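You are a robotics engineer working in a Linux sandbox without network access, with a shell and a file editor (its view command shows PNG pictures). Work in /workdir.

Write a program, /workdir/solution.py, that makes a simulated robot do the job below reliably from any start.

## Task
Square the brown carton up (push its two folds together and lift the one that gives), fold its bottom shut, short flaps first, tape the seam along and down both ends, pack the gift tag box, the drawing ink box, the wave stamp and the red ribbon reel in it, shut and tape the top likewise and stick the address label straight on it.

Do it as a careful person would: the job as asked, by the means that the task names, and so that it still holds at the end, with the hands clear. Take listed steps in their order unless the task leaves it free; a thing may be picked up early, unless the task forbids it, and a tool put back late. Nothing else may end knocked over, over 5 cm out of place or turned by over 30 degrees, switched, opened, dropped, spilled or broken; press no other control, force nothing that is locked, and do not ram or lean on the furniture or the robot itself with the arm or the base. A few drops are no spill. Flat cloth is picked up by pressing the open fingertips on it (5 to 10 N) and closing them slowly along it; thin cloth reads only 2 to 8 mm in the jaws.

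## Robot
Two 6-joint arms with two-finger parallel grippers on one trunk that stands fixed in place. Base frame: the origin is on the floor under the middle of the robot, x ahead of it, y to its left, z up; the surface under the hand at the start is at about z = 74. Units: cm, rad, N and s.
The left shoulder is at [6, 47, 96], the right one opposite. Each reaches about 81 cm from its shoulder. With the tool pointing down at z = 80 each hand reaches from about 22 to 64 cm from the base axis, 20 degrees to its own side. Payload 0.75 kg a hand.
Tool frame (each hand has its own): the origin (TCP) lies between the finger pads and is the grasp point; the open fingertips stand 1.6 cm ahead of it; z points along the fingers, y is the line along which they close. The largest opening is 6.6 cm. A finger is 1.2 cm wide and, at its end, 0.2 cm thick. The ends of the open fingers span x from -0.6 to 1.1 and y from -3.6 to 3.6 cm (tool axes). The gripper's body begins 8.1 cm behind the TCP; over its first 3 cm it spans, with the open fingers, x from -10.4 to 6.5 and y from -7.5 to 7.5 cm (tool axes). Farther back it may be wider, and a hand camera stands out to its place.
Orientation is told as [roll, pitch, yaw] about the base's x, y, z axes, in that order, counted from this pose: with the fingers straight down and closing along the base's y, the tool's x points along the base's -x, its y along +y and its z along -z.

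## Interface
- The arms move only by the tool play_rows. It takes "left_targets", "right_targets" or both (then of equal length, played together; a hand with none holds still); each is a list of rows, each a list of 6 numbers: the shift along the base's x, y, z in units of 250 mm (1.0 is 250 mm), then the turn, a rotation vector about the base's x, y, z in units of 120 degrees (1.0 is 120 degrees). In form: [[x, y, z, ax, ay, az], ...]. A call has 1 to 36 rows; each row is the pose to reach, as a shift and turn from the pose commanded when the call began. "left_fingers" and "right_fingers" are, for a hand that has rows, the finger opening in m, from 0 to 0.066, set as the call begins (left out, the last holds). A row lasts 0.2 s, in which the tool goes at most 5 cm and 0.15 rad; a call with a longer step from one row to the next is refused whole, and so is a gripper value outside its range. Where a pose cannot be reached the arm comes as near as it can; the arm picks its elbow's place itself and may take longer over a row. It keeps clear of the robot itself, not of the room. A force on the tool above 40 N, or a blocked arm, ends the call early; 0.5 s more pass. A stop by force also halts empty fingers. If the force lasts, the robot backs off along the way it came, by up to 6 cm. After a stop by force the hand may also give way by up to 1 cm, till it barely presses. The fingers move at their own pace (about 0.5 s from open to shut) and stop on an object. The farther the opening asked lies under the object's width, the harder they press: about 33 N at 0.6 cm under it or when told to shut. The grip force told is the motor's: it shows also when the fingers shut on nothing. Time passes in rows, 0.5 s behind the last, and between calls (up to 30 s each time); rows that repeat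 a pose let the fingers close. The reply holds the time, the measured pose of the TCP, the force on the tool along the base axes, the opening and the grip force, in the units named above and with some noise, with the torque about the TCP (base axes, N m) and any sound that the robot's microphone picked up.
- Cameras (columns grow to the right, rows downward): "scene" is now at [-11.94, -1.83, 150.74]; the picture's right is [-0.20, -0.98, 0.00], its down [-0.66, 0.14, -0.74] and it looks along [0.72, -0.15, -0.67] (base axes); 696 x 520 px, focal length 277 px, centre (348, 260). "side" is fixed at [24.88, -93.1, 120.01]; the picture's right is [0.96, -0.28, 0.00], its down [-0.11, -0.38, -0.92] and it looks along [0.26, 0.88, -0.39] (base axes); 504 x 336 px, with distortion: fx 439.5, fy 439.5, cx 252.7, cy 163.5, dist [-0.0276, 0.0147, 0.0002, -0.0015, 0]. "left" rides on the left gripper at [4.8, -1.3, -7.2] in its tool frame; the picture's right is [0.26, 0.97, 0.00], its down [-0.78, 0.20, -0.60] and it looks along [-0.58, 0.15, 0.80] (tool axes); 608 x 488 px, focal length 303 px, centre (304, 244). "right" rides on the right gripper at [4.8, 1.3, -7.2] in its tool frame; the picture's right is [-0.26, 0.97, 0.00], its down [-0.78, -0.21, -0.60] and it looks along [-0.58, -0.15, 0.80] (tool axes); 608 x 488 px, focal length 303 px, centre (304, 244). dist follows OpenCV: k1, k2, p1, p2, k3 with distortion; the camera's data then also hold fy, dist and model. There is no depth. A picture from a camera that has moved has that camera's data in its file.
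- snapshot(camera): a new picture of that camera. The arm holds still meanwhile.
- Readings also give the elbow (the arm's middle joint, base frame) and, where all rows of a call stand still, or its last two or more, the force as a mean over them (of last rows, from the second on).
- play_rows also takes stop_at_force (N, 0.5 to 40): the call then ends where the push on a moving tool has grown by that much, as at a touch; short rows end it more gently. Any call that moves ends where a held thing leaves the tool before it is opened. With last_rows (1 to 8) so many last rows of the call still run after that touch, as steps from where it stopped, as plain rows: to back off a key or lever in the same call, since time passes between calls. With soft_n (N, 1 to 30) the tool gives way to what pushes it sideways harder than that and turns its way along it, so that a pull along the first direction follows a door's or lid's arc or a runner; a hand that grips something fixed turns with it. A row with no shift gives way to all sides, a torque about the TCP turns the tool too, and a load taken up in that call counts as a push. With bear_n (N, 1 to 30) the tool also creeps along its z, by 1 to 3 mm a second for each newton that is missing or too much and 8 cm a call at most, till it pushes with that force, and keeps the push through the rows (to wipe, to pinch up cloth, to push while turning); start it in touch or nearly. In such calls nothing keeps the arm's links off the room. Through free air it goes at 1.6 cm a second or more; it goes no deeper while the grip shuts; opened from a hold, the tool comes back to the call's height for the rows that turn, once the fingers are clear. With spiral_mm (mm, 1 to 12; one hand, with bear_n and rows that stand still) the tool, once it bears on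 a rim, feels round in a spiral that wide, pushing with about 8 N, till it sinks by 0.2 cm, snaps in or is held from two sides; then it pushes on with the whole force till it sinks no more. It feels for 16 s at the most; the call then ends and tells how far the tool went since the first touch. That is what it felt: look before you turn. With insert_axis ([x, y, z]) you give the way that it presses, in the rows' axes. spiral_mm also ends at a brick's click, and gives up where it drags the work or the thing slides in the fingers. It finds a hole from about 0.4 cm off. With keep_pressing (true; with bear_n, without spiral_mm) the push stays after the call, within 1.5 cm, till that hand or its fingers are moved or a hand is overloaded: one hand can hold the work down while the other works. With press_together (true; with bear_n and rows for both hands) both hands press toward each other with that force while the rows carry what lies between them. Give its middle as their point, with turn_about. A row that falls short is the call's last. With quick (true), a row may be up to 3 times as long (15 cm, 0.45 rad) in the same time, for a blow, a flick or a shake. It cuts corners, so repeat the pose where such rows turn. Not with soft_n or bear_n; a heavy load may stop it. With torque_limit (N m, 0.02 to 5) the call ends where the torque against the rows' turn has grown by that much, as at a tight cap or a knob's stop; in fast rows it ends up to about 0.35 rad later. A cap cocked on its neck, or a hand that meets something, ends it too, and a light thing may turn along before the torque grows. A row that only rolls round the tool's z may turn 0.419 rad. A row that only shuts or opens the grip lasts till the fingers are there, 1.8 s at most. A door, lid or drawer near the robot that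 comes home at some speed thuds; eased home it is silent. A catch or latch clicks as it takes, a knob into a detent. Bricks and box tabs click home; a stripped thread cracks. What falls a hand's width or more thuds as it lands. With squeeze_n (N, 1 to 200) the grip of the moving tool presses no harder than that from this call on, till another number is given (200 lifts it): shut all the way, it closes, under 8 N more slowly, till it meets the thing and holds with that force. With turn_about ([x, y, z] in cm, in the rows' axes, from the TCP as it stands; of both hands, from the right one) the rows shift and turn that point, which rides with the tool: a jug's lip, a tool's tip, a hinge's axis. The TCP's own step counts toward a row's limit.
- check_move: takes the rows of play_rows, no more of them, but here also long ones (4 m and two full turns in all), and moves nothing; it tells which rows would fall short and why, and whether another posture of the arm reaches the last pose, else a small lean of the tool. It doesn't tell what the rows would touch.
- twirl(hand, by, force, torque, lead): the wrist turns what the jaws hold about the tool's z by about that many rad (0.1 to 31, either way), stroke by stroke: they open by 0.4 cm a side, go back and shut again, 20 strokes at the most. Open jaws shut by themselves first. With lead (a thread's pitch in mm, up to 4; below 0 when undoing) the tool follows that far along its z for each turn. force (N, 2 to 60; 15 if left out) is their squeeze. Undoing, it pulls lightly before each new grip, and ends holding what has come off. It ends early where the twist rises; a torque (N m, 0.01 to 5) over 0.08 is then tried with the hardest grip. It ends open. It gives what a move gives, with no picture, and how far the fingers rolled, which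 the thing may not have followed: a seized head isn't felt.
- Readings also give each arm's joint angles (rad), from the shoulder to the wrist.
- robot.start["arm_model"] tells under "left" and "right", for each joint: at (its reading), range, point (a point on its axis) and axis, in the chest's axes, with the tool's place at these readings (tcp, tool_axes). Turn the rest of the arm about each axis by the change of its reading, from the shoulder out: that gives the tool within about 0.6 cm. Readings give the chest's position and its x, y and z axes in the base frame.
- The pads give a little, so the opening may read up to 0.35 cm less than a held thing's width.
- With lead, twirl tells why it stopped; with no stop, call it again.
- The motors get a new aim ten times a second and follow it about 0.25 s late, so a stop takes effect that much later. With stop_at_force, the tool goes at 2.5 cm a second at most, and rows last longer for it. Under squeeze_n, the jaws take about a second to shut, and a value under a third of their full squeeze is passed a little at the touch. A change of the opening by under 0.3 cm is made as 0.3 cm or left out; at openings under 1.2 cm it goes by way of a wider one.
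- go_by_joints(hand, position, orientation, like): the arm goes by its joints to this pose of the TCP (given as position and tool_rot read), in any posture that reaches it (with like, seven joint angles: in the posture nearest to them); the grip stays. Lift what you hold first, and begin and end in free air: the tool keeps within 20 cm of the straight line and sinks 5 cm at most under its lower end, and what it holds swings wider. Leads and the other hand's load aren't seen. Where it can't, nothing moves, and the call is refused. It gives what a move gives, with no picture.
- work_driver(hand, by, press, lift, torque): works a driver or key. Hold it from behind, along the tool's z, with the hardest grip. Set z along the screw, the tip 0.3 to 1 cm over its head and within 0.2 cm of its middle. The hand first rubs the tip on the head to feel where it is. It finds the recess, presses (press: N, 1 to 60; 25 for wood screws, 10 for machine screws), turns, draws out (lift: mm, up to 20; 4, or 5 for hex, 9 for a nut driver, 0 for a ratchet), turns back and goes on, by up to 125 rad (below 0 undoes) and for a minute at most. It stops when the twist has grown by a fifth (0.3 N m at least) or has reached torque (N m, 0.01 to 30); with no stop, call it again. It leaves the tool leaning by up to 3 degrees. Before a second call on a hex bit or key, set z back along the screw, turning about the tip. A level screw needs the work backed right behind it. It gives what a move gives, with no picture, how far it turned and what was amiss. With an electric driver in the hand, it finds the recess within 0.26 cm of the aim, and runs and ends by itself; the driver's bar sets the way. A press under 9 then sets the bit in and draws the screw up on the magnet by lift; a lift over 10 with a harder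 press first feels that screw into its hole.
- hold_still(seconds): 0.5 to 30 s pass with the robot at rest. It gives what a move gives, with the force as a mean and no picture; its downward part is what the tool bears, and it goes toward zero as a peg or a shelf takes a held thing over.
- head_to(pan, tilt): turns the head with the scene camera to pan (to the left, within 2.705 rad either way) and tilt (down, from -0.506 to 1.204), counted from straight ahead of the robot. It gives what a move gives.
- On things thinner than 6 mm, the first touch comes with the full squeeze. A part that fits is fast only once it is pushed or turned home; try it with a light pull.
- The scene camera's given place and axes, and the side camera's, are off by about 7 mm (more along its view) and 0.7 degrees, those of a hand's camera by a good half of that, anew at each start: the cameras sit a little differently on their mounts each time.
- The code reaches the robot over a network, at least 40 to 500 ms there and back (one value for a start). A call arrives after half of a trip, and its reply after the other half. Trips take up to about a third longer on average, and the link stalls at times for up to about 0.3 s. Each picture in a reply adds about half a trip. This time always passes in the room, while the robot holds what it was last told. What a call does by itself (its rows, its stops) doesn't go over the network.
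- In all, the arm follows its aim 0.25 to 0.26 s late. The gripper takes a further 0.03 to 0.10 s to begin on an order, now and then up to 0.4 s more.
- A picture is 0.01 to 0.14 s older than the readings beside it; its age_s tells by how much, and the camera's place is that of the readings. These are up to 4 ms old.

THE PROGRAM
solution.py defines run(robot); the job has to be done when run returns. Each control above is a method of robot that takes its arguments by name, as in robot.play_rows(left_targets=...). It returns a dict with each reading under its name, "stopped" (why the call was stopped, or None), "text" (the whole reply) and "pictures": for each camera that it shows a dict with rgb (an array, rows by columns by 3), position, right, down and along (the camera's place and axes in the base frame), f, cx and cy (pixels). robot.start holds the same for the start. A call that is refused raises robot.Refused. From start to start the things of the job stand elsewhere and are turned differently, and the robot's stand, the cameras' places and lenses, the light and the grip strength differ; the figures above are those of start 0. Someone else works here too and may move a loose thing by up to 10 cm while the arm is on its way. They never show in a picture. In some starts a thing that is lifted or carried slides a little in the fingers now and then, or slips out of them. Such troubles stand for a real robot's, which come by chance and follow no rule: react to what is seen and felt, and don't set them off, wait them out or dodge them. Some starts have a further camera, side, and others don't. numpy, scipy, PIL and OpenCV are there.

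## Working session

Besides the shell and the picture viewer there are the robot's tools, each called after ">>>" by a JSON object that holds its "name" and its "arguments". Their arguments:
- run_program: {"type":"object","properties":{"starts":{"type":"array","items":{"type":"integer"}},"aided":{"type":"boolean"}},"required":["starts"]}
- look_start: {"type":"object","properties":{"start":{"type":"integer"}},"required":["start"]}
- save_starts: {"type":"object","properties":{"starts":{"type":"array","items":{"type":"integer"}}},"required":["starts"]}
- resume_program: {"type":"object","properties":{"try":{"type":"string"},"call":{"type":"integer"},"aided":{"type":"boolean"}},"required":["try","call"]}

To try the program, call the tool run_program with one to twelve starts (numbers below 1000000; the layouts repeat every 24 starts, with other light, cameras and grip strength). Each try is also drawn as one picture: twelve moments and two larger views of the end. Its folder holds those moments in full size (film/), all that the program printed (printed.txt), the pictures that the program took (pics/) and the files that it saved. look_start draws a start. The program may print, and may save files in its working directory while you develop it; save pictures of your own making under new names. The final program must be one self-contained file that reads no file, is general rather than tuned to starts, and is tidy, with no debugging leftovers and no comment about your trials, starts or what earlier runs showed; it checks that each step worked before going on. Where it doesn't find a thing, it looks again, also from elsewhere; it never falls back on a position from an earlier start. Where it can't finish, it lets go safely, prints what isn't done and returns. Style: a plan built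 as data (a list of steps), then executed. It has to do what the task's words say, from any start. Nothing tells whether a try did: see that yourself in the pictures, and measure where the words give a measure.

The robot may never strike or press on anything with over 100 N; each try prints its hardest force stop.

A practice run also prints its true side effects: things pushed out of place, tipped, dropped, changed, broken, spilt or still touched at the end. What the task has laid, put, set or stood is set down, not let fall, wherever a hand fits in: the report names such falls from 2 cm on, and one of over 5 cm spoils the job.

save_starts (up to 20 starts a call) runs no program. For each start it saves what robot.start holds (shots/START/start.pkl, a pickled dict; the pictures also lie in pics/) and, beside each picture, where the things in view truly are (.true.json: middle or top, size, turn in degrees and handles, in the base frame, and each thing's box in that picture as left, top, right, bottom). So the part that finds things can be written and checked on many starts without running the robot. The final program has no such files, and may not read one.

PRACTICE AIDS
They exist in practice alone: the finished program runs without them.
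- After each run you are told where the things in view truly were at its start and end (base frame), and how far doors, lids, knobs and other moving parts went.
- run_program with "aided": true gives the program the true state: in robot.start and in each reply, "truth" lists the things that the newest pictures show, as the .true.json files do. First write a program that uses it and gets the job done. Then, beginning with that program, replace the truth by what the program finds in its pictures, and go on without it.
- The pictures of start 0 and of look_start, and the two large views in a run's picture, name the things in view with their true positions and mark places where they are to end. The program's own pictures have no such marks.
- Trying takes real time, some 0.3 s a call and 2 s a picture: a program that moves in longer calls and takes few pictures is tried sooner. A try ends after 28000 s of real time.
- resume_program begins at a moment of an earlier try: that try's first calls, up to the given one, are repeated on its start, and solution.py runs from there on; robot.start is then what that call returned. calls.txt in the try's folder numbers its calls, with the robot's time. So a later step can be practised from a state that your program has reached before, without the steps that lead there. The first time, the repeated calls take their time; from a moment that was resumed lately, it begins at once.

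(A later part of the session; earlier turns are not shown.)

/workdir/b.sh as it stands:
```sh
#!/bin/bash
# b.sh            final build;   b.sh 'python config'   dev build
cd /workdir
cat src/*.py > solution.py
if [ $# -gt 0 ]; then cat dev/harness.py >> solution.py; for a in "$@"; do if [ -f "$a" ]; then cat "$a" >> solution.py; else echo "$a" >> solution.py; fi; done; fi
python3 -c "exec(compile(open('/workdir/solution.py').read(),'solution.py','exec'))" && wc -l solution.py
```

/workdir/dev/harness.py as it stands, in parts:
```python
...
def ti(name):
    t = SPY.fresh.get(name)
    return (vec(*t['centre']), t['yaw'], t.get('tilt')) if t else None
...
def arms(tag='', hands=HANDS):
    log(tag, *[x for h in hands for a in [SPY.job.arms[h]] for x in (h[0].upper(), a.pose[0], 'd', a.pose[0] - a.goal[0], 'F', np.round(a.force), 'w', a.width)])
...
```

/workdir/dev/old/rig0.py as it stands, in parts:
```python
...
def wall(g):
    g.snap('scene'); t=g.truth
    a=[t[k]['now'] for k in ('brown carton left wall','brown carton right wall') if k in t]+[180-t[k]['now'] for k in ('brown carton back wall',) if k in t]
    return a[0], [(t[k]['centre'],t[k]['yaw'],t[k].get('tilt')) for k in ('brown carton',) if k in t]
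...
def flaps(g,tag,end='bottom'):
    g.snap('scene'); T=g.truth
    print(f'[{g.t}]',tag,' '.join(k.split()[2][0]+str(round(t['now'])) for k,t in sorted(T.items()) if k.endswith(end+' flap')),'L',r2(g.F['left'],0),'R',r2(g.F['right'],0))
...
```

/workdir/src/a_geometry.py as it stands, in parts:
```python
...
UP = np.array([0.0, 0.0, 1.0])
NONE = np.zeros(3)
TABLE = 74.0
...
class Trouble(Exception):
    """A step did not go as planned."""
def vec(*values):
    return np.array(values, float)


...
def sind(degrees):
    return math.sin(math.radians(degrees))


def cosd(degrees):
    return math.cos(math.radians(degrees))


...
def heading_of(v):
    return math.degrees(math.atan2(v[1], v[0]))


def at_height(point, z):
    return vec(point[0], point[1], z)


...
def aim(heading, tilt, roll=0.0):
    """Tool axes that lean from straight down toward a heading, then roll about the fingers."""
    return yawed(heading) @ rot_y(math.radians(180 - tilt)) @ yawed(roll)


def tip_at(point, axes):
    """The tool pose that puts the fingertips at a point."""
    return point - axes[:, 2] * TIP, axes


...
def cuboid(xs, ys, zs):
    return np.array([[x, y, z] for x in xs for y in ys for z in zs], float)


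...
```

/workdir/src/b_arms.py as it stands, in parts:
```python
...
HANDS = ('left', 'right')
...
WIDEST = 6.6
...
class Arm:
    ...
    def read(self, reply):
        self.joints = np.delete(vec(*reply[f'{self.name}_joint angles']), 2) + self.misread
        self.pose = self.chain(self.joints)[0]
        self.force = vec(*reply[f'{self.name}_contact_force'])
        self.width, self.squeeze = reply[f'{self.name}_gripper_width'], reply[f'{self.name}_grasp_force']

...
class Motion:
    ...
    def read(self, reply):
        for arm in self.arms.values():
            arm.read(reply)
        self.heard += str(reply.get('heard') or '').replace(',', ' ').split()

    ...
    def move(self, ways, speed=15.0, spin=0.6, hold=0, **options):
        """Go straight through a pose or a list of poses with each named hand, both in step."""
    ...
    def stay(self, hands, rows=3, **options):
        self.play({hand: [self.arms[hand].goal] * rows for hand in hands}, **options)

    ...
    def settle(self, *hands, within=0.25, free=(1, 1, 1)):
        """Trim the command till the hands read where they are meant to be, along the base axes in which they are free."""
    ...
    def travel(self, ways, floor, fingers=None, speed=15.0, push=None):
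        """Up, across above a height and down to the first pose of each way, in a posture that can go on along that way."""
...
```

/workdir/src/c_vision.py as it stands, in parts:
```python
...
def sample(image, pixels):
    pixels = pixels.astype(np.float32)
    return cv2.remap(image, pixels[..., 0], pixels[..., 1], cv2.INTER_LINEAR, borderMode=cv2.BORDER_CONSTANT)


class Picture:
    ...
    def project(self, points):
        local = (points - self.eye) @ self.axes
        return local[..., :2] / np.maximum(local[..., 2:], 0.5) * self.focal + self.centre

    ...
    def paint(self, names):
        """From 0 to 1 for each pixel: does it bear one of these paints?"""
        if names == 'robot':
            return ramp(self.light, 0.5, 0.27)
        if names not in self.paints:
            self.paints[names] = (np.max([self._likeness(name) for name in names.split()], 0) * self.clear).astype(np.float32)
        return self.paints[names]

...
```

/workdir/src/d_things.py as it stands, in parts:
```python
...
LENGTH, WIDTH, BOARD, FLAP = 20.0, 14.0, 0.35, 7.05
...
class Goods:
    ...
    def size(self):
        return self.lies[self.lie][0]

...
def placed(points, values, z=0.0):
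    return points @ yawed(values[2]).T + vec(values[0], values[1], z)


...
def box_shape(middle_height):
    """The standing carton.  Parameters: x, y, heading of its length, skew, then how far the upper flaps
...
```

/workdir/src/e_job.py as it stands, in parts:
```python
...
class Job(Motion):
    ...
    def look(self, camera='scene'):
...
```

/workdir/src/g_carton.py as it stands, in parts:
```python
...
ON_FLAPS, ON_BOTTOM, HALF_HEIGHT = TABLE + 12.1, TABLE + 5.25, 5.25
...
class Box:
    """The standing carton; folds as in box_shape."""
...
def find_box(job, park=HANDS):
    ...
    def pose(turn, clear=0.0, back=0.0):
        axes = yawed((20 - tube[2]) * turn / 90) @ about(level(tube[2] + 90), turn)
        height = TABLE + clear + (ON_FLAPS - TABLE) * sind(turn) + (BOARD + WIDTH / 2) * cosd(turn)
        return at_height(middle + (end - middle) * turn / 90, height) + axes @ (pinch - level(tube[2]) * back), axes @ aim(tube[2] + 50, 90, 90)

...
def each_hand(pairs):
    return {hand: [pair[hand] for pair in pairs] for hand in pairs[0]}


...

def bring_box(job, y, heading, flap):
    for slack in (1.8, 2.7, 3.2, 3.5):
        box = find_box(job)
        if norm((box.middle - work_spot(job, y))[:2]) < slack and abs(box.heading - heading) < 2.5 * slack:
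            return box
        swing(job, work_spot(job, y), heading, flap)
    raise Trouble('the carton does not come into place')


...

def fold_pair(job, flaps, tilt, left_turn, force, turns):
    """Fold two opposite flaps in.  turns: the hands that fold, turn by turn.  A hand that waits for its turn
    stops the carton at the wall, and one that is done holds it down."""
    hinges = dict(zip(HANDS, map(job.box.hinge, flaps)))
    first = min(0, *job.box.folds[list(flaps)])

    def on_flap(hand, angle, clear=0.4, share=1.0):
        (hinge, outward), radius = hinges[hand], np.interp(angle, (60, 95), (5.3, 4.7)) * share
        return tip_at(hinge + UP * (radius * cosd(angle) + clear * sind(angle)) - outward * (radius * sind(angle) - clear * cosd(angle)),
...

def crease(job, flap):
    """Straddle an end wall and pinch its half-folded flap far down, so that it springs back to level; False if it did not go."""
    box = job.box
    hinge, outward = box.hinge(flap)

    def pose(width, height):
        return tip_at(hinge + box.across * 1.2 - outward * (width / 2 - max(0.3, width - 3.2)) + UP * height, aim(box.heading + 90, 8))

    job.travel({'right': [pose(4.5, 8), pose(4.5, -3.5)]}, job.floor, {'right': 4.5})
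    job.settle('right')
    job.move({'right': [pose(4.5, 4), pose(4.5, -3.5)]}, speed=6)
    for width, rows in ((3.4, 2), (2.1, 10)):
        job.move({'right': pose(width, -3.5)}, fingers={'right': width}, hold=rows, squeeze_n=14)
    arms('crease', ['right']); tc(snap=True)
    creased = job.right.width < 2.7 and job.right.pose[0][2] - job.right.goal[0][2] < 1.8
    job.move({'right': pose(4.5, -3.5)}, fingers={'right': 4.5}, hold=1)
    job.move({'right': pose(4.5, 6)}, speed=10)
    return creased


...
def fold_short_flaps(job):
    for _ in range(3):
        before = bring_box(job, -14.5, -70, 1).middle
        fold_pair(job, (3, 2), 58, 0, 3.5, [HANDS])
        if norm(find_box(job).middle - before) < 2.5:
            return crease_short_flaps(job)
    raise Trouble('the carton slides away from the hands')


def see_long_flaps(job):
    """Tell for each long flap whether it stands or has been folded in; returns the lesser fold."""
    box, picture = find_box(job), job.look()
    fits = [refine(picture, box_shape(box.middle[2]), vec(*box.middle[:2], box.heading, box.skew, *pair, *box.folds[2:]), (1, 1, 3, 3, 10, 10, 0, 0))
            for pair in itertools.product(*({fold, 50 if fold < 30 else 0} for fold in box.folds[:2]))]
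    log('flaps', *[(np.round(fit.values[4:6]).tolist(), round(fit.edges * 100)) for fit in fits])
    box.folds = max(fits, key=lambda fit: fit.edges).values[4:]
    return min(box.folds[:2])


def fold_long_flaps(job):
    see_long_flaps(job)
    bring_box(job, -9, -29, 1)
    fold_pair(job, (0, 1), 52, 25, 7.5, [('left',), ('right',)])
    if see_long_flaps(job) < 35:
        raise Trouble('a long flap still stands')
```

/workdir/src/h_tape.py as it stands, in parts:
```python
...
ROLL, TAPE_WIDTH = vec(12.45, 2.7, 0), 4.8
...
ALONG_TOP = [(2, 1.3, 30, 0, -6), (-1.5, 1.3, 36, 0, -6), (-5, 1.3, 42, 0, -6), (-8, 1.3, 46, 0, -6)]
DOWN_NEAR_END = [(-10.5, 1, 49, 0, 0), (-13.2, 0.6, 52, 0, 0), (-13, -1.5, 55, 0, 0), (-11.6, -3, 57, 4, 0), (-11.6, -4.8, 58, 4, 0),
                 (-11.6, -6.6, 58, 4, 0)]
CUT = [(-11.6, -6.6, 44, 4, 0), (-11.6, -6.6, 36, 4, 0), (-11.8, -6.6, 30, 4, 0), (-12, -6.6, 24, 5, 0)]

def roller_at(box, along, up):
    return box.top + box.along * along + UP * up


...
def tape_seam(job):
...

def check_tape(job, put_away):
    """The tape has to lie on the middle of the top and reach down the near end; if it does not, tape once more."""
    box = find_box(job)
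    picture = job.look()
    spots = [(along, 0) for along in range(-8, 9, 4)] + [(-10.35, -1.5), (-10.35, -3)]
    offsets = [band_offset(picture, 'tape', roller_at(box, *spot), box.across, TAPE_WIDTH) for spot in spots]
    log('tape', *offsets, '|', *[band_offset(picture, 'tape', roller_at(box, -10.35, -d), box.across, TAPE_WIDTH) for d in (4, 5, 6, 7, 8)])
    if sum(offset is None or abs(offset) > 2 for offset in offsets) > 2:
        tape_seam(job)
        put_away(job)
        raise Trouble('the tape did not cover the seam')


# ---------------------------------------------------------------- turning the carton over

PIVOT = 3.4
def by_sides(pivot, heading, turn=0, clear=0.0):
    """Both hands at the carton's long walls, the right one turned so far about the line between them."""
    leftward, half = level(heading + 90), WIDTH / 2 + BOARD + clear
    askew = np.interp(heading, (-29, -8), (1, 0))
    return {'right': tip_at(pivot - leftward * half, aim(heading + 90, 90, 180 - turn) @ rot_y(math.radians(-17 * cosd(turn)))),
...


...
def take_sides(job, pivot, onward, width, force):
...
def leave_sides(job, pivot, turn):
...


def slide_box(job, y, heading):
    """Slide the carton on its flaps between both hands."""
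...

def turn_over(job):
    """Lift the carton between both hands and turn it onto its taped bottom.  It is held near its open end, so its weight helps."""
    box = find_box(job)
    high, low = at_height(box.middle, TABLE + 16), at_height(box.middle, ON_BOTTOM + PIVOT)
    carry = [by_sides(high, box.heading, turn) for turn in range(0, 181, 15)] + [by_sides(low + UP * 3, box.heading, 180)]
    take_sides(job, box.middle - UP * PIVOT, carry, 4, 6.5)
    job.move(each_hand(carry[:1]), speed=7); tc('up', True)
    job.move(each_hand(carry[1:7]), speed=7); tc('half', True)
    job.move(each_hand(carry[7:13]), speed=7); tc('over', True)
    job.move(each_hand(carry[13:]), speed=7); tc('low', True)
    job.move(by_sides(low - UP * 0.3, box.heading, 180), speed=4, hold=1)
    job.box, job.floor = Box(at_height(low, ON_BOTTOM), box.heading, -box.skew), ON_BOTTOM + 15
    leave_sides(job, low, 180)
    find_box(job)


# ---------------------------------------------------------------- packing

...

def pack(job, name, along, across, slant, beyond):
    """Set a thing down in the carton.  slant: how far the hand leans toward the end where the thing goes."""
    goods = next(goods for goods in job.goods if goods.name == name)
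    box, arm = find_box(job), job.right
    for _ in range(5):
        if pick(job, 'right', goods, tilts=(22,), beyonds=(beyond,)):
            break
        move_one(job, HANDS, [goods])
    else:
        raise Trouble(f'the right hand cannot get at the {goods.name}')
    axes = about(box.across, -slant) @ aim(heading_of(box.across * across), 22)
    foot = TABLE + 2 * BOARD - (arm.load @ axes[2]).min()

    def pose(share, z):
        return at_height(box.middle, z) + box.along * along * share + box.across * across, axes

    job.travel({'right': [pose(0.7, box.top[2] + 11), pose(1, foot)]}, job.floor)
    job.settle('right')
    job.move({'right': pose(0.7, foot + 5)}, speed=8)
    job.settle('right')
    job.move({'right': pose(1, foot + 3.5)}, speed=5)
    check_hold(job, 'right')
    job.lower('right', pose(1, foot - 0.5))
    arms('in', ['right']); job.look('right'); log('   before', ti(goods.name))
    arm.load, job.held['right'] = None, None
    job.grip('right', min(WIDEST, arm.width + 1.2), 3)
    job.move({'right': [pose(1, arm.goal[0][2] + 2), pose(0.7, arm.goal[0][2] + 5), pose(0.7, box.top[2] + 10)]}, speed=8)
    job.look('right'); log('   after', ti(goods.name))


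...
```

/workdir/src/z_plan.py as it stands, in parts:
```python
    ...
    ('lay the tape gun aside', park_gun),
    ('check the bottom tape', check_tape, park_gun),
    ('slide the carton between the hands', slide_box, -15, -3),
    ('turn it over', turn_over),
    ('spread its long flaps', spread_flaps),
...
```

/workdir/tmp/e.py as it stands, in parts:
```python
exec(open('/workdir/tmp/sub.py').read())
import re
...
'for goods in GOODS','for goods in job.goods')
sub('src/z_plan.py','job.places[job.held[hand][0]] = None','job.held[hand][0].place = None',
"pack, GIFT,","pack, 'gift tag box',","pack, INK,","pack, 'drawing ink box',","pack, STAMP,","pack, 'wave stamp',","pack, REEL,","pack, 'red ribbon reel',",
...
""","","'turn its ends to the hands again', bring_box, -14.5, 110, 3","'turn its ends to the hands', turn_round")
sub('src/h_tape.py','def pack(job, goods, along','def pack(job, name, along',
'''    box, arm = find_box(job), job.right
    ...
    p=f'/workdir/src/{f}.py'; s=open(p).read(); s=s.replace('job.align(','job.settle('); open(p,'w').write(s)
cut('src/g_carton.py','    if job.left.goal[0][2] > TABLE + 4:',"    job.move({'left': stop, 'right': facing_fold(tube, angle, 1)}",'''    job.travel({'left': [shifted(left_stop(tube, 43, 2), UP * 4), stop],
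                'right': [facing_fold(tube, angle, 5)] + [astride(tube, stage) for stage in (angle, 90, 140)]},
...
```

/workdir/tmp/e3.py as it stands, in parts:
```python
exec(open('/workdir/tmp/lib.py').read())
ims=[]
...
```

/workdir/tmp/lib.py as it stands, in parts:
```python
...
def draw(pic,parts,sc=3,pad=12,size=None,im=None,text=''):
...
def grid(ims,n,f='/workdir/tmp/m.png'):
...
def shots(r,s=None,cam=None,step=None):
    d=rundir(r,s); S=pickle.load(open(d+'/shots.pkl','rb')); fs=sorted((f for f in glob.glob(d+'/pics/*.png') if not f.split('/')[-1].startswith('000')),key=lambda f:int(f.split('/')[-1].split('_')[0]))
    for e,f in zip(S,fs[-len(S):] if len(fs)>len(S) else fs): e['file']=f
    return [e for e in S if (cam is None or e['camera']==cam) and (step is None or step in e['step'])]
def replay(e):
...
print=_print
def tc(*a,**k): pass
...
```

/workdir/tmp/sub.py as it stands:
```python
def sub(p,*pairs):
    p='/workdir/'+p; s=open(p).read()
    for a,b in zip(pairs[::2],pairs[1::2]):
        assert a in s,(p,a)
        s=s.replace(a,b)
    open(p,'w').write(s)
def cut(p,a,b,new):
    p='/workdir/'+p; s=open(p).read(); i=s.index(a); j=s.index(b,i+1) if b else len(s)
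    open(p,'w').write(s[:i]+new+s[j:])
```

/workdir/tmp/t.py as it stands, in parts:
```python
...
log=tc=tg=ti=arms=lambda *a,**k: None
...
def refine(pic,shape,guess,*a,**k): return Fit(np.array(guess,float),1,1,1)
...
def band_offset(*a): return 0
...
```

View /workdir/tmp/m.png

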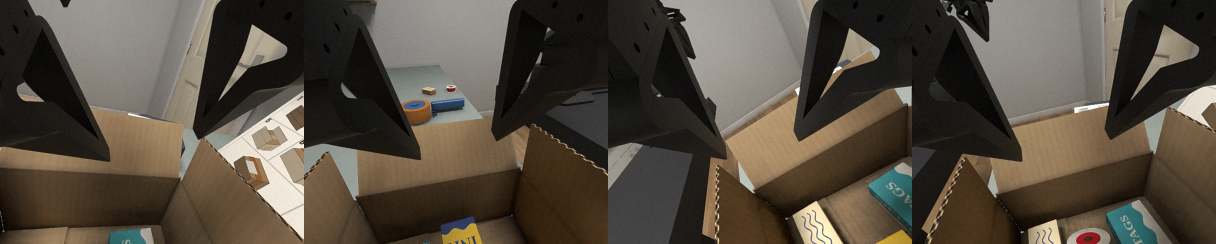

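```bash
cd /workdir; cat > tmp/ed1.py <<'EOF'
exec(open('/workdir/tmp/sub.py').read())
cut('src/g_carton.py','def fold_pair(','def crease(job','''def fold_in(job, flaps, tilt, left_turn, force, folding):
    """Fold in one or both of two opposite flaps.  folding: the hands that fold; one that does not stops the carton at the wall."""
    hinges = dict(zip(HANDS, map(job.box.hinge, flaps)))
    rests = {hand: min(0, job.box.folds[flap]) for hand, flap in zip(HANDS, flaps)}
    first = min(rests[hand] for hand in folding)

    def on_flap(hand, angle, clear=0.4, share=1.0):
        (hinge, outward), radius = hinges[hand], np.interp(angle, (60, 95), (5.4, 4.7)) * share
        return tip_at(hinge + UP * (radius * cosd(angle) + clear * sind(angle)) - outward * (radius * sind(angle) - clear * cosd(angle)),
                      aim(heading_of(-outward) + left_turn * (hand == 'left'), tilt))

    def hands(angle, clear=0.4):
        return {hand: on_flap(hand, angle, clear) if hand in folding else on_flap(hand, 0, clear - 0.1, 0) for hand in HANDS}

    def keep_up():
        """Trim the commands till the soft joints have caught up."""
        for _ in range(3):
            lags = [(arm.pose[0] - arm.goal[0]) @ hinges[hand][1] for hand, arm in job.arms.items()]
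            if max(lags) < 0.5:
                return
            if sum(lags) > 3:
                job.move(outside, speed=6, push=dict.fromkeys(HANDS, NONE))
                raise Trouble('the flaps do not give')
            for hand, arm in job.arms.items():
                arm.trim = arm.trim + 0.8 * np.clip(arm.goal[0] - arm.pose[0], -1.5, 1.5) * (1, 1, hand in folding)
            job.stay(HANDS, 2)

    outside = {hand: on_flap(hand, rests[hand], 3) for hand in HANDS}
    job.travel(each_hand([outside, hands(first), hands(45), hands(98)]), job.floor, {'right': WIDEST, 'left': 0 if left_turn else WIDEST})
    job.settle(*HANDS)
    job.move(hands(first), speed=6)
    for angle in [*np.arange(75, first, -15)[::-1], 98]:
        pressing = force * np.interp(angle - first, (0, 35), (0.3, 1))
        job.move(hands(angle), speed=4, hold=1,
                 push={hand: -pressing * (outward * cosd(angle) + UP * sind(angle) * (hand in folding)) for hand, (_, outward) in hinges.items()})
        if angle < 90:
            keep_up()
        for arm in job.arms.values():
            arm.trim = arm.trim * np.interp(angle, (30, 45, 60, 75), (1, 0.75, 0.5, 0))
    job.stay(HANDS, 8)
    arms('folded'); tc(snap=True)
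    job.move(each_hand([hands(70, 1.5), hands(45, 2)]), speed=8, push=dict.fromkeys(HANDS, NONE))
    job.box.folds[[flap for hand, flap in zip(HANDS, flaps) if hand in folding]] = 50


''')
sub('src/g_carton.py','fold_pair(job, (3, 2), 58, 0, 3.5, [HANDS])','fold_in(job, (3, 2), 58, 0, 3.5, HANDS)',
 '''def bring_box(job, y, heading, flap):
    for slack in (1.8, 2.7, 3.2, 3.5):''','''def bring_box(job, y, heading, flap, slacks=(1.8, 2.7, 3.2, 3.5)):
    for slack in slacks:''',
 '''"""Tell for each long flap whether it stands or has been folded in; returns the lesser fold."""''','''"""Tell for each long flap whether it stands or has been folded in; returns their folds."""''',
 'return min(box.folds[:2])','return box.folds[:2]')
cut('src/g_carton.py','def fold_long_flaps(',None,'''def fold_long_flaps(job):
    """The near flap first: half sprung back, it keeps the short flaps out of the far one's way."""
    for flap, hand, slacks in ((1, 'right', (1.8, 2.7, 3.2, 3.5)), (0, 'left', (3.5,) * 4)):
        for enough in (43, 43, 40, 37):
            if see_long_flaps(job)[flap] > enough:
                break
            bring_box(job, -9, -29, 1, slacks)
            fold_in(job, (0, 1), 52, 25, 7.5, (hand,))
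        else:
            raise Trouble('a long flap still stands')
''')
cut('src/h_tape.py','DOWN_NEAR_END =','CUT =','''DOWN_NEAR_END = [(-10.3, 1.3, 48, 0, -6), (-11.9, 0.2, 51, 0, 0), (-12.2, -1.3, 54, 2, 0), (-11.6, -3, 57, 4, 0), (-11.6, -4.8, 58, 4, 0),
                 (-11.6, -6.6, 58, 4, 0)]
''')
cut('src/h_tape.py','def turn_over(job)','# ---------------------------------------------------------------- packing','''def has_risen(job, height):
    """Does the carton hang so much higher than it stood?"""
    picture, box = job.look(), job.box
    standing = box_shape(box.middle[2])
    fits = [refine(picture, lambda values: [(paints, part + UP * rise) for paints, part in standing(values)],
                   vec(*box.middle[:2], box.heading, box.skew, *box.folds), (1.5, 1.5, 4, 0, 0, 0, 0, 0)) for rise in (0, height)]
    log('risen', *[(round(fit.edges * 100), round(fit.fill * 100)) for fit in fits]); tc()
    return fits[1].edges * fits[1].fill > fits[0].edges * fits[0].fill


def lift_box(job, height):
    """Take the carton between both hands, near its open end, and lift it; returns the point between the hands."""
    for force in (11, 14, 17):
        slide_box(job, -15, -3)
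        box = job.box
        pivot = box.middle - UP * PIVOT
        carry = [by_sides(pivot + UP * height, box.heading, turn) for turn in range(0, 181, 15)]
        take_sides(job, pivot, carry + [by_sides(at_height(pivot, ON_BOTTOM + PIVOT), box.heading, 180)], 4, force)
        job.move(carry[0], speed=6)
        if has_risen(job, height):
            return pivot + UP * height
        job.move(by_sides(pivot, box.heading), speed=5)
        leave_sides(job, pivot, 0)
    raise Trouble('the carton slips between the hands')


def turn_over(job):
    """Turn the carton between both hands onto its taped bottom; its weight helps."""
    if job.box.middle[2] > ON_BOTTOM + 1:
        high, heading, skew = lift_box(job, 7.3), job.box.heading, job.box.skew
        low = at_height(high, ON_BOTTOM + PIVOT)
        job.move(each_hand([by_sides(high, heading, turn) for turn in range(15, 181, 15)] + [by_sides(low + UP * 3, heading, 180)]), speed=7)
        tc('low', True)
        job.move(by_sides(low - UP * 0.3, heading, 180), speed=4, hold=1)
        job.box, job.floor = Box(at_height(low, ON_BOTTOM), heading, -skew), ON_BOTTOM + 15
        leave_sides(job, low, 180)
    box = find_box(job)
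    bottom_up = Box(at_height(box.middle, ON_FLAPS), box.heading, -box.skew, np.full(4, 90.0))
    if sum(offset is not None for offset in tape_offsets(job.look(), bottom_up, TOP_SPOTS)) > len(TOP_SPOTS) / 2:
        job.box = bottom_up
        raise Trouble('the carton has not turned over')


''')
sub('src/z_plan.py',"    ('slide the carton between the hands', slide_box, -15, -3),\n    ('turn it over', turn_over),","    ('turn the carton over', turn_over),")
cut('src/h_tape.py','def check_tape(','# ---------------------------------------------------------------- turning the carton over','''def tape_offsets(picture, box, spots):
    """How far the tape lies off the middle at each spot (along, up); None where it is not seen."""
    return [band_offset(picture, 'tape', roller_at(box, *spot), box.across, TAPE_WIDTH) for spot in spots]


def check_tape(job, put_away):
    """The tape has to lie on the middle of the top and reach down the near end; if it does not, tape once more."""
    box = find_box(job)
    offsets = tape_offsets(job.look(), box, TOP_SPOTS + NEAR_END_SPOTS)
    log('tape', *offsets, '|', *tape_offsets(job.look(), box, [(-10.35, -d) for d in (4, 5, 6, 7, 8)]))
    if sum(offset is None or abs(offset) > 2 for offset in offsets) > 2:
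        tape_seam(job)
        put_away(job)
        raise Trouble('the tape did not cover the seam')


''')
sub('src/h_tape.py',"CUT = [(-11.6","TOP_SPOTS, NEAR_END_SPOTS = [(along, 0) for along in range(-9, 10, 2)], [(-10.35, -1.5), (-10.35, -3)]\nCUT = [(-11.6",
'''def pack(job, name, along''','''def lies_inside(job, goods):
    """Look down into the carton for the paint that tells a thing."""
    box = job.box
    job.travel({'right': (box.top + UP * 12, aim(box.heading + 90, -5))}, job.floor, {'right': WIDEST})
    picture = job.look('right')
    paints = ' '.join(sorted(set(goods.lies[goods.lie][1].split()) - {'card', 'white'}))
    floor = placed(cuboid(np.arange(-9, 9, 0.5), np.arange(-6, 6, 0.5), (goods.size[2],)), vec(*box.middle[:2], box.heading), TABLE + 2 * BOARD)
    log('inside', goods.name, *[(other.name[:4], round(sample(picture.paint(' '.join(sorted(set(other.lies[other.lie][1].split()) - {'card', 'white'}))), picture.project(floor)[None]).sum() / 4, 1)) for other in job.goods], ti(goods.name))
    return sample(picture.paint(paints), picture.project(floor)[None]).sum() / 4 > 1.5


def pack(job, name, along''',
'''    box, arm = find_box(job), job.right
    for _ in range(5):''','''    box, arm = find_box(job), job.right
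    if goods.place is None and lies_inside(job, goods):
        return
    for _ in range(5):''',
'''    job.look('right'); log('   after', ti(goods.name))
''','''    if not lies_inside(job, goods):
        raise Trouble(f'the {goods.name} is not to be seen in the carton')
''')
EOF
python3 tmp/ed1.py; cat tmp/t.py; cat > tmp/e4.py <<'EOF'
exec(open('/workdir/tmp/lib.py').read())
import os
for d in sorted(glob.glob('/workdir/runs/07[5-9]_*')+glob.glob('/workdir/runs/08*')):
    r=int(d.split('/')[-1][:3]); s=int(d.split('start')[-1])
    if not os.path.exists(d+'/shots.pkl'): continue
    L=[e for e in shots(r,s,'scene','check the') if 'tape' in e['step']]
    if L:
        job,pic=replay(L[-1]); b=job.box
        print(r,s,L[-1]['step'],[None if o is None else round(float(o),1) for o in tape_offsets(pic,b,TOP_SPOTS+[(-10.35,-d) for d in (1,1.5,2,3,4,5,6)])])
EOF
python3 tmp/e4.py
```

```text
exec(open('/workdir/tmp/mock.py').read())
import traceback,warnings; warnings.simplefilter('ignore')
log=tc=tg=ti=arms=lambda *a,**k: None
def touch_table(job,p): job.move(p)
Motion.feel=lambda s,p: (s.move(p),dict.fromkeys(p,0.))[1]
Arm.force=property(lambda s:vec(0,0,20),lambda s,v:None)
def look_closely(job,h,g): return g.place.copy()
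def see_long_flaps(job): return min(find_box(job).folds[:2])
def wall_angle(job,*a):
    job.tube[3]=next(A); job.floor = max(LOW_FLOOR, TABLE + WIDTH * sind(min(job.tube[3], 90)) + 4); return job.tube[3]
def refine(pic,shape,guess,*a,**k): return Fit(np.array(guess,float),1,1,1)
def find_box(job,park=HANDS):
    if park: job.park(*park)
    if SP and job.box.middle[2]<80 and job.box.folds[0]==0: SP.pop(); job.box.folds[:2]=0 if SP else -27
    job.floor = job.box.middle[2] + LONG_HINGE + FLAP * max(map(cosd, job.box.folds)) + 2.5
    return job.box
def stands(job): job.park(); return job.box is not None
def find_gun(p,g,r): return g
def find_label(p,g,r): return g if r==8 else None
def find_goods(p,goods,g,r): return g.copy()
def sight_gun(job,*t): job.gun_hold=(vec(4.7,0,0),aim(0,BETA,180)); return 3
def band_offset(*a): return 0
class H(list):
    def __contains__(s,x): return True
Job.heard=property(lambda s:H(),lambda s,v:None)
for st,edge,hd,BETA in ((0,28,18,42),(21,35,18,52),(16,23,12,58),(22,28,24,36),(2,30,18,45),(16,28,18,45)):
    job,m=mockjob(st); job.edge=edge; job.tube=vec(max(42.5,edge+8.5)-1,-15.5,hd,2,TABLE); A=iter((90,90,90,90)); SP=[1,1,1]
    job.gun_home=job.gun; job.gun=vec(edge+12,-63,0)
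    for g,(x,y) in zip(job.goods,shelf_spots(job)): g.place=vec(x,y,heading_of(vec(x,y,0)-job.right.shoulder),TABLE)
    print(st,job.label)
    for p in PLAN[6:]:
        m.width=lambda h,w:max(w,next(g for g in GOODS if g.name==p[2]).size[1] if p[1] is pack else 2.1 if p[1] in (tape_seam,park_gun,return_gun,check_tape) and h=='right' else .3 if p[1] in (turn_round,fold_long_flaps,fold_short_flaps,stand_up) else 0)
        m.least=9; t0=m.t; m.clear=9; L=job.label; m.blocks=[(L[:3]+level(L[2])*2.6,6,6,81.45),(L[:3],5.7,3.8,81.5)]
        try:
            p[1](job,*p[2:])
            if m.clear<1.5 and p[1] is not take_label: print('    FEEDER',p[0],round(m.clear,1),m.cwhere)
            if m.least<.12: print('    ',p[0],round(m.least,2),m.where)
        except Trouble as e: print(edge,hd,p[0],e,[f.name+':'+str(f.lineno) for f in traceback.extract_tb(e.__traceback__)][1:]); break
    else: print('ok',m.t,m.gbj,m.calls)
78 16 check the top tape [None, None, 2.3, 2.4, 2.4, 2.5, 2.4, 2.6, 2.6, 2.6, None, None, None, None, None, None, None]
83 10 check the bottom tape [None, None, None, -0.2, -0.1, -0.1, -0.1, -0.1, -0.1, -0.1, -0.0, -0.1, -0.0, -0.0, -0.1, -0.1, None]
```

```bash
cd /workdir; cat > tmp/e5.py <<'EOF'
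exec(open('/workdir/tmp/lib.py').read())
ims=[]
for r,s in ((78,16),(83,10)):
    e=[e for e in shots(r,s,'scene','check the') if 'tape' in e['step']][-1]
    job,pic=replay(e); b=job.box
    P=[('card',np.array([roller_at(b,a,u)+b.across*c for a in (-10.35,10.35) for u in (0,-10) for c in (-7,7)]))]
    ims.append(draw(pic,P,size=330)); ims.append(draw(pic,P,size=330,im=pic.paint('tape')))
grid(ims,4)
EOF
python3 tmp/e5.py
python3 - <<'EOF'
exec(open('/workdir/tmp/sub.py').read())
sub('tmp/t.py',"def see_long_flaps(job): return min(find_box(job).folds[:2])","def see_long_flaps(job): return find_box(job).folds[:2]\ndef has_risen(job,h): return True\n_li=lies_inside\ndef lies_inside(job,g):\n    try: _li(job,g)\n    except AttributeError: pass\n    return True",
"def band_offset(*a): return 0","def band_offset(*a): return 0 if traceback.extract_stack()[-3].name!='turn_over' and traceback.extract_stack()[-4].name!='turn_over' else None")
EOF
python3 tmp/t.py
```

```text
0 [63.5  6.5  1.  81.5]
ok 876.7999999999998 2 470
21 [69.1 14.1  4.  81.5]
ok 878.1999999999999 2 470
16 [ 53.5  11.9 -14.   81.5]
    FEEDER turn the carton over 0.9 ('left', [46.0, -3.0, 85.0])
ok 903.8999999999996 2 487
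22 [ 61.2  11.7 -26.   81.5]
ok 877.2999999999998 2 469
2 [58.8  2.6  7.  81.5]
     take the address label 0.12 ('left', 6, [41.0, -12.0, 95.0], 53.1)
     lay the label on the top 0.12 ('left', 6, [41.0, -12.0, 95.0], 53.1)
ok 879.4999999999998 0 467
16 [ 53.5  11.9 -14.   81.5]
    FEEDER turn the carton over 0.9 ('left', [46.0, -3.0, 85.0])
ok 878.7999999999998 2 470
```

View /workdir/tmp/m.png

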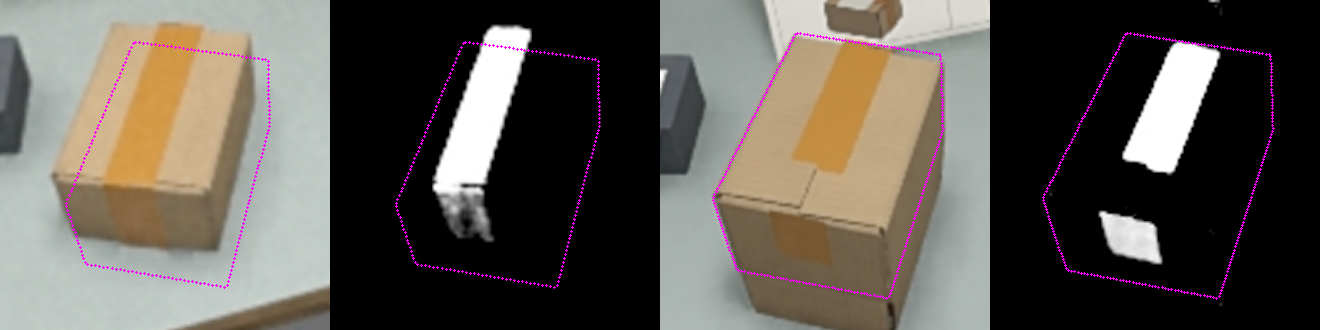

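```bash
cd /workdir; cat > tmp/ed2.py <<'EOF'
exec(open('/workdir/tmp/sub.py').read())
cut('src/h_tape.py','def tape_offsets(','# ---------------------------------------------------------------- turning the carton over','''def bare_spots(picture, box, spots):
    """Those spots (along, up) of the carton's middle line that are not yellower than the card to both sides."""
    offsets = np.add.outer((-5, 0, 5), np.linspace(-0.7, 0.7, 5))[..., None] * box.across
    blues = [sample(picture.hue[..., 1], picture.project(roller_at(box, *spot) + offsets)).mean(1) for spot in spots]
    log('blues', *[round(100 * (middle - min(left, right))) for left, middle, right in blues])
    return [spot for spot, (left, middle, right) in zip(spots, blues) if middle > min(left, right) - 0.12]


def check_tape(job, put_away):
    """The tape has to lie along the seam and reach down the near end; if it does not, tape once more."""
    box = find_box(job)
    if len(bare_spots(job.look(), box, TOP_SPOTS + NEAR_END_SPOTS)) > 1:
        tape_seam(job)
        put_away(job)
        raise Trouble('the tape did not cover the seam')


''')
sub('src/h_tape.py',"sum(offset is not None for offset in tape_offsets(job.look(), bottom_up, TOP_SPOTS)) > len(TOP_SPOTS) / 2","len(bare_spots(job.look(), bottom_up, TOP_SPOTS)) < len(TOP_SPOTS) / 3",
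"[(along, 0) for along in range(-9, 10, 2)], [(-10.35, -1.5), (-10.35, -3)]","[(along, 0) for along in np.linspace(-9, 8, 10)], [(-10.35, -1.7), (-10.35, -3.2)]")
sub('tmp/t.py',"def band_offset(*a): return 0 if traceback.extract_stack()[-3].name!='turn_over' and traceback.extract_stack()[-4].name!='turn_over' else None","def bare_spots(p,b,s): return s if traceback.extract_stack()[-2].name=='turn_over' else []")
sub('tmp/e4.py',"b=job.box","b=find_box(job,park=())","[None if o is None else round(float(o),1) for o in tape_offsets(pic,b,TOP_SPOTS+[(-10.35,-d) for d in (1,1.5,2,3,4,5,6)])]","bare_spots(pic,b,TOP_SPOTS+NEAR_END_SPOTS)")
EOF
python3 tmp/ed2.py; python3 tmp/e4.py; python3 tmp/t.py | tail -3; python3 tmp/t14.py 2>&1 | tail -26 | cut -c1-150; ./b.sh "EXTRA=inspect"
```

```text
box [ 46.4  -7.2 -26.5  -1.9  84.3  90.2  88.8  86.8] 1.0 0.9 1.0
blues -58 -60 -62 -65 -61 -60 -60 -61 -61 -61 -23 -19
78 16 check the top tape []
box [ 44.   -8.3 -29.5   2.6  89.9  85.6  89.2  90. ] 0.8 0.9 1.0
blues 1 2 -21 -59 -60 -61 -62 -62 -62 -62 -31 -30
83 10 check the bottom tape [(np.float64(-9.0), 0), (np.float64(-7.111111111111111), 0)]
16 [ 53.5  11.9 -14.   81.5]
    FEEDER turn the carton over 0.9 ('left', [46.0, -3.0, 85.0])
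ok 878.7999999999998 2 470
0 0.41 0.41 0.63 0.59 0.75 1.06 0.93 0.67 (15, 0) r r r l r ((42, 180), 10) 0 1
1 (15, 0) r r r r:wave:42:32:0:0.46 ((42, 180), 10) 0 0
2 (15, 0) r r r r ((42, 180), 10) 0 0
3 (42, 180) r l r l r l r ((42, 180), 0) 0 1
4 (15, 0) r r l r l r ((42, 180), 10) 0 1
5 (15, 0) r r l r l r ((42, 180), 5) 0 1
6 (15, 0) r r l r l r ((42, 180), 10) 0 1
7 (15, 0) r r r l r ((42, 180), 10) 0 1
8 (15, 0) r r r l r ((42, 180), 10) 0 0
9 (42, 180) r r l r r:wave:42:0:-1.8:0.82 ((42, 180), 0) 0 1
10 (15, 0) r r l r r:wave:47:-14:-1.2:0.68 ((42, 180), 10) 0 1
11 (15, 0) r r l r l r ((42, 180), 10) 0 1
12 (15, 0) r r l r r:wave:42:-14:-1.2:0.73 ((42, 180), 10) 0 1
13 (42, 180) r r r l r ((42, 180), 0) 0 1
14 (15, 0) r r l r RAKE wave stamp l r ((42, 180), 10) 0 1
15 (15, 0) r r r l r ((42, 180), 10) 0 1
16 (15, 0) l r l r l r l r ((42, 180), 10) 0 1
17 (15, 0) r r l r l r ((42, 180), 10) 0 1
18 (15, 0) r r r l r ((42, 180), 10) 2 1
19 (15, 0) l r l r l r l:wave:30:-14:0:0.78 r ((42, 180), 10) 0 1
20 (15, 0) l r l r l r l r ((42, 180), 10) 0 1
21 (15, 0) r l r l r l r ((42, 180), 10) 0 1
22 (15, 0) r r r l r ((42, 180), 10) 0 1
23 (15, 0) r l r l r r:wave:42:0:-1.8:0.68 ((42, 180), 10) 0 1
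2556 solution.py
```

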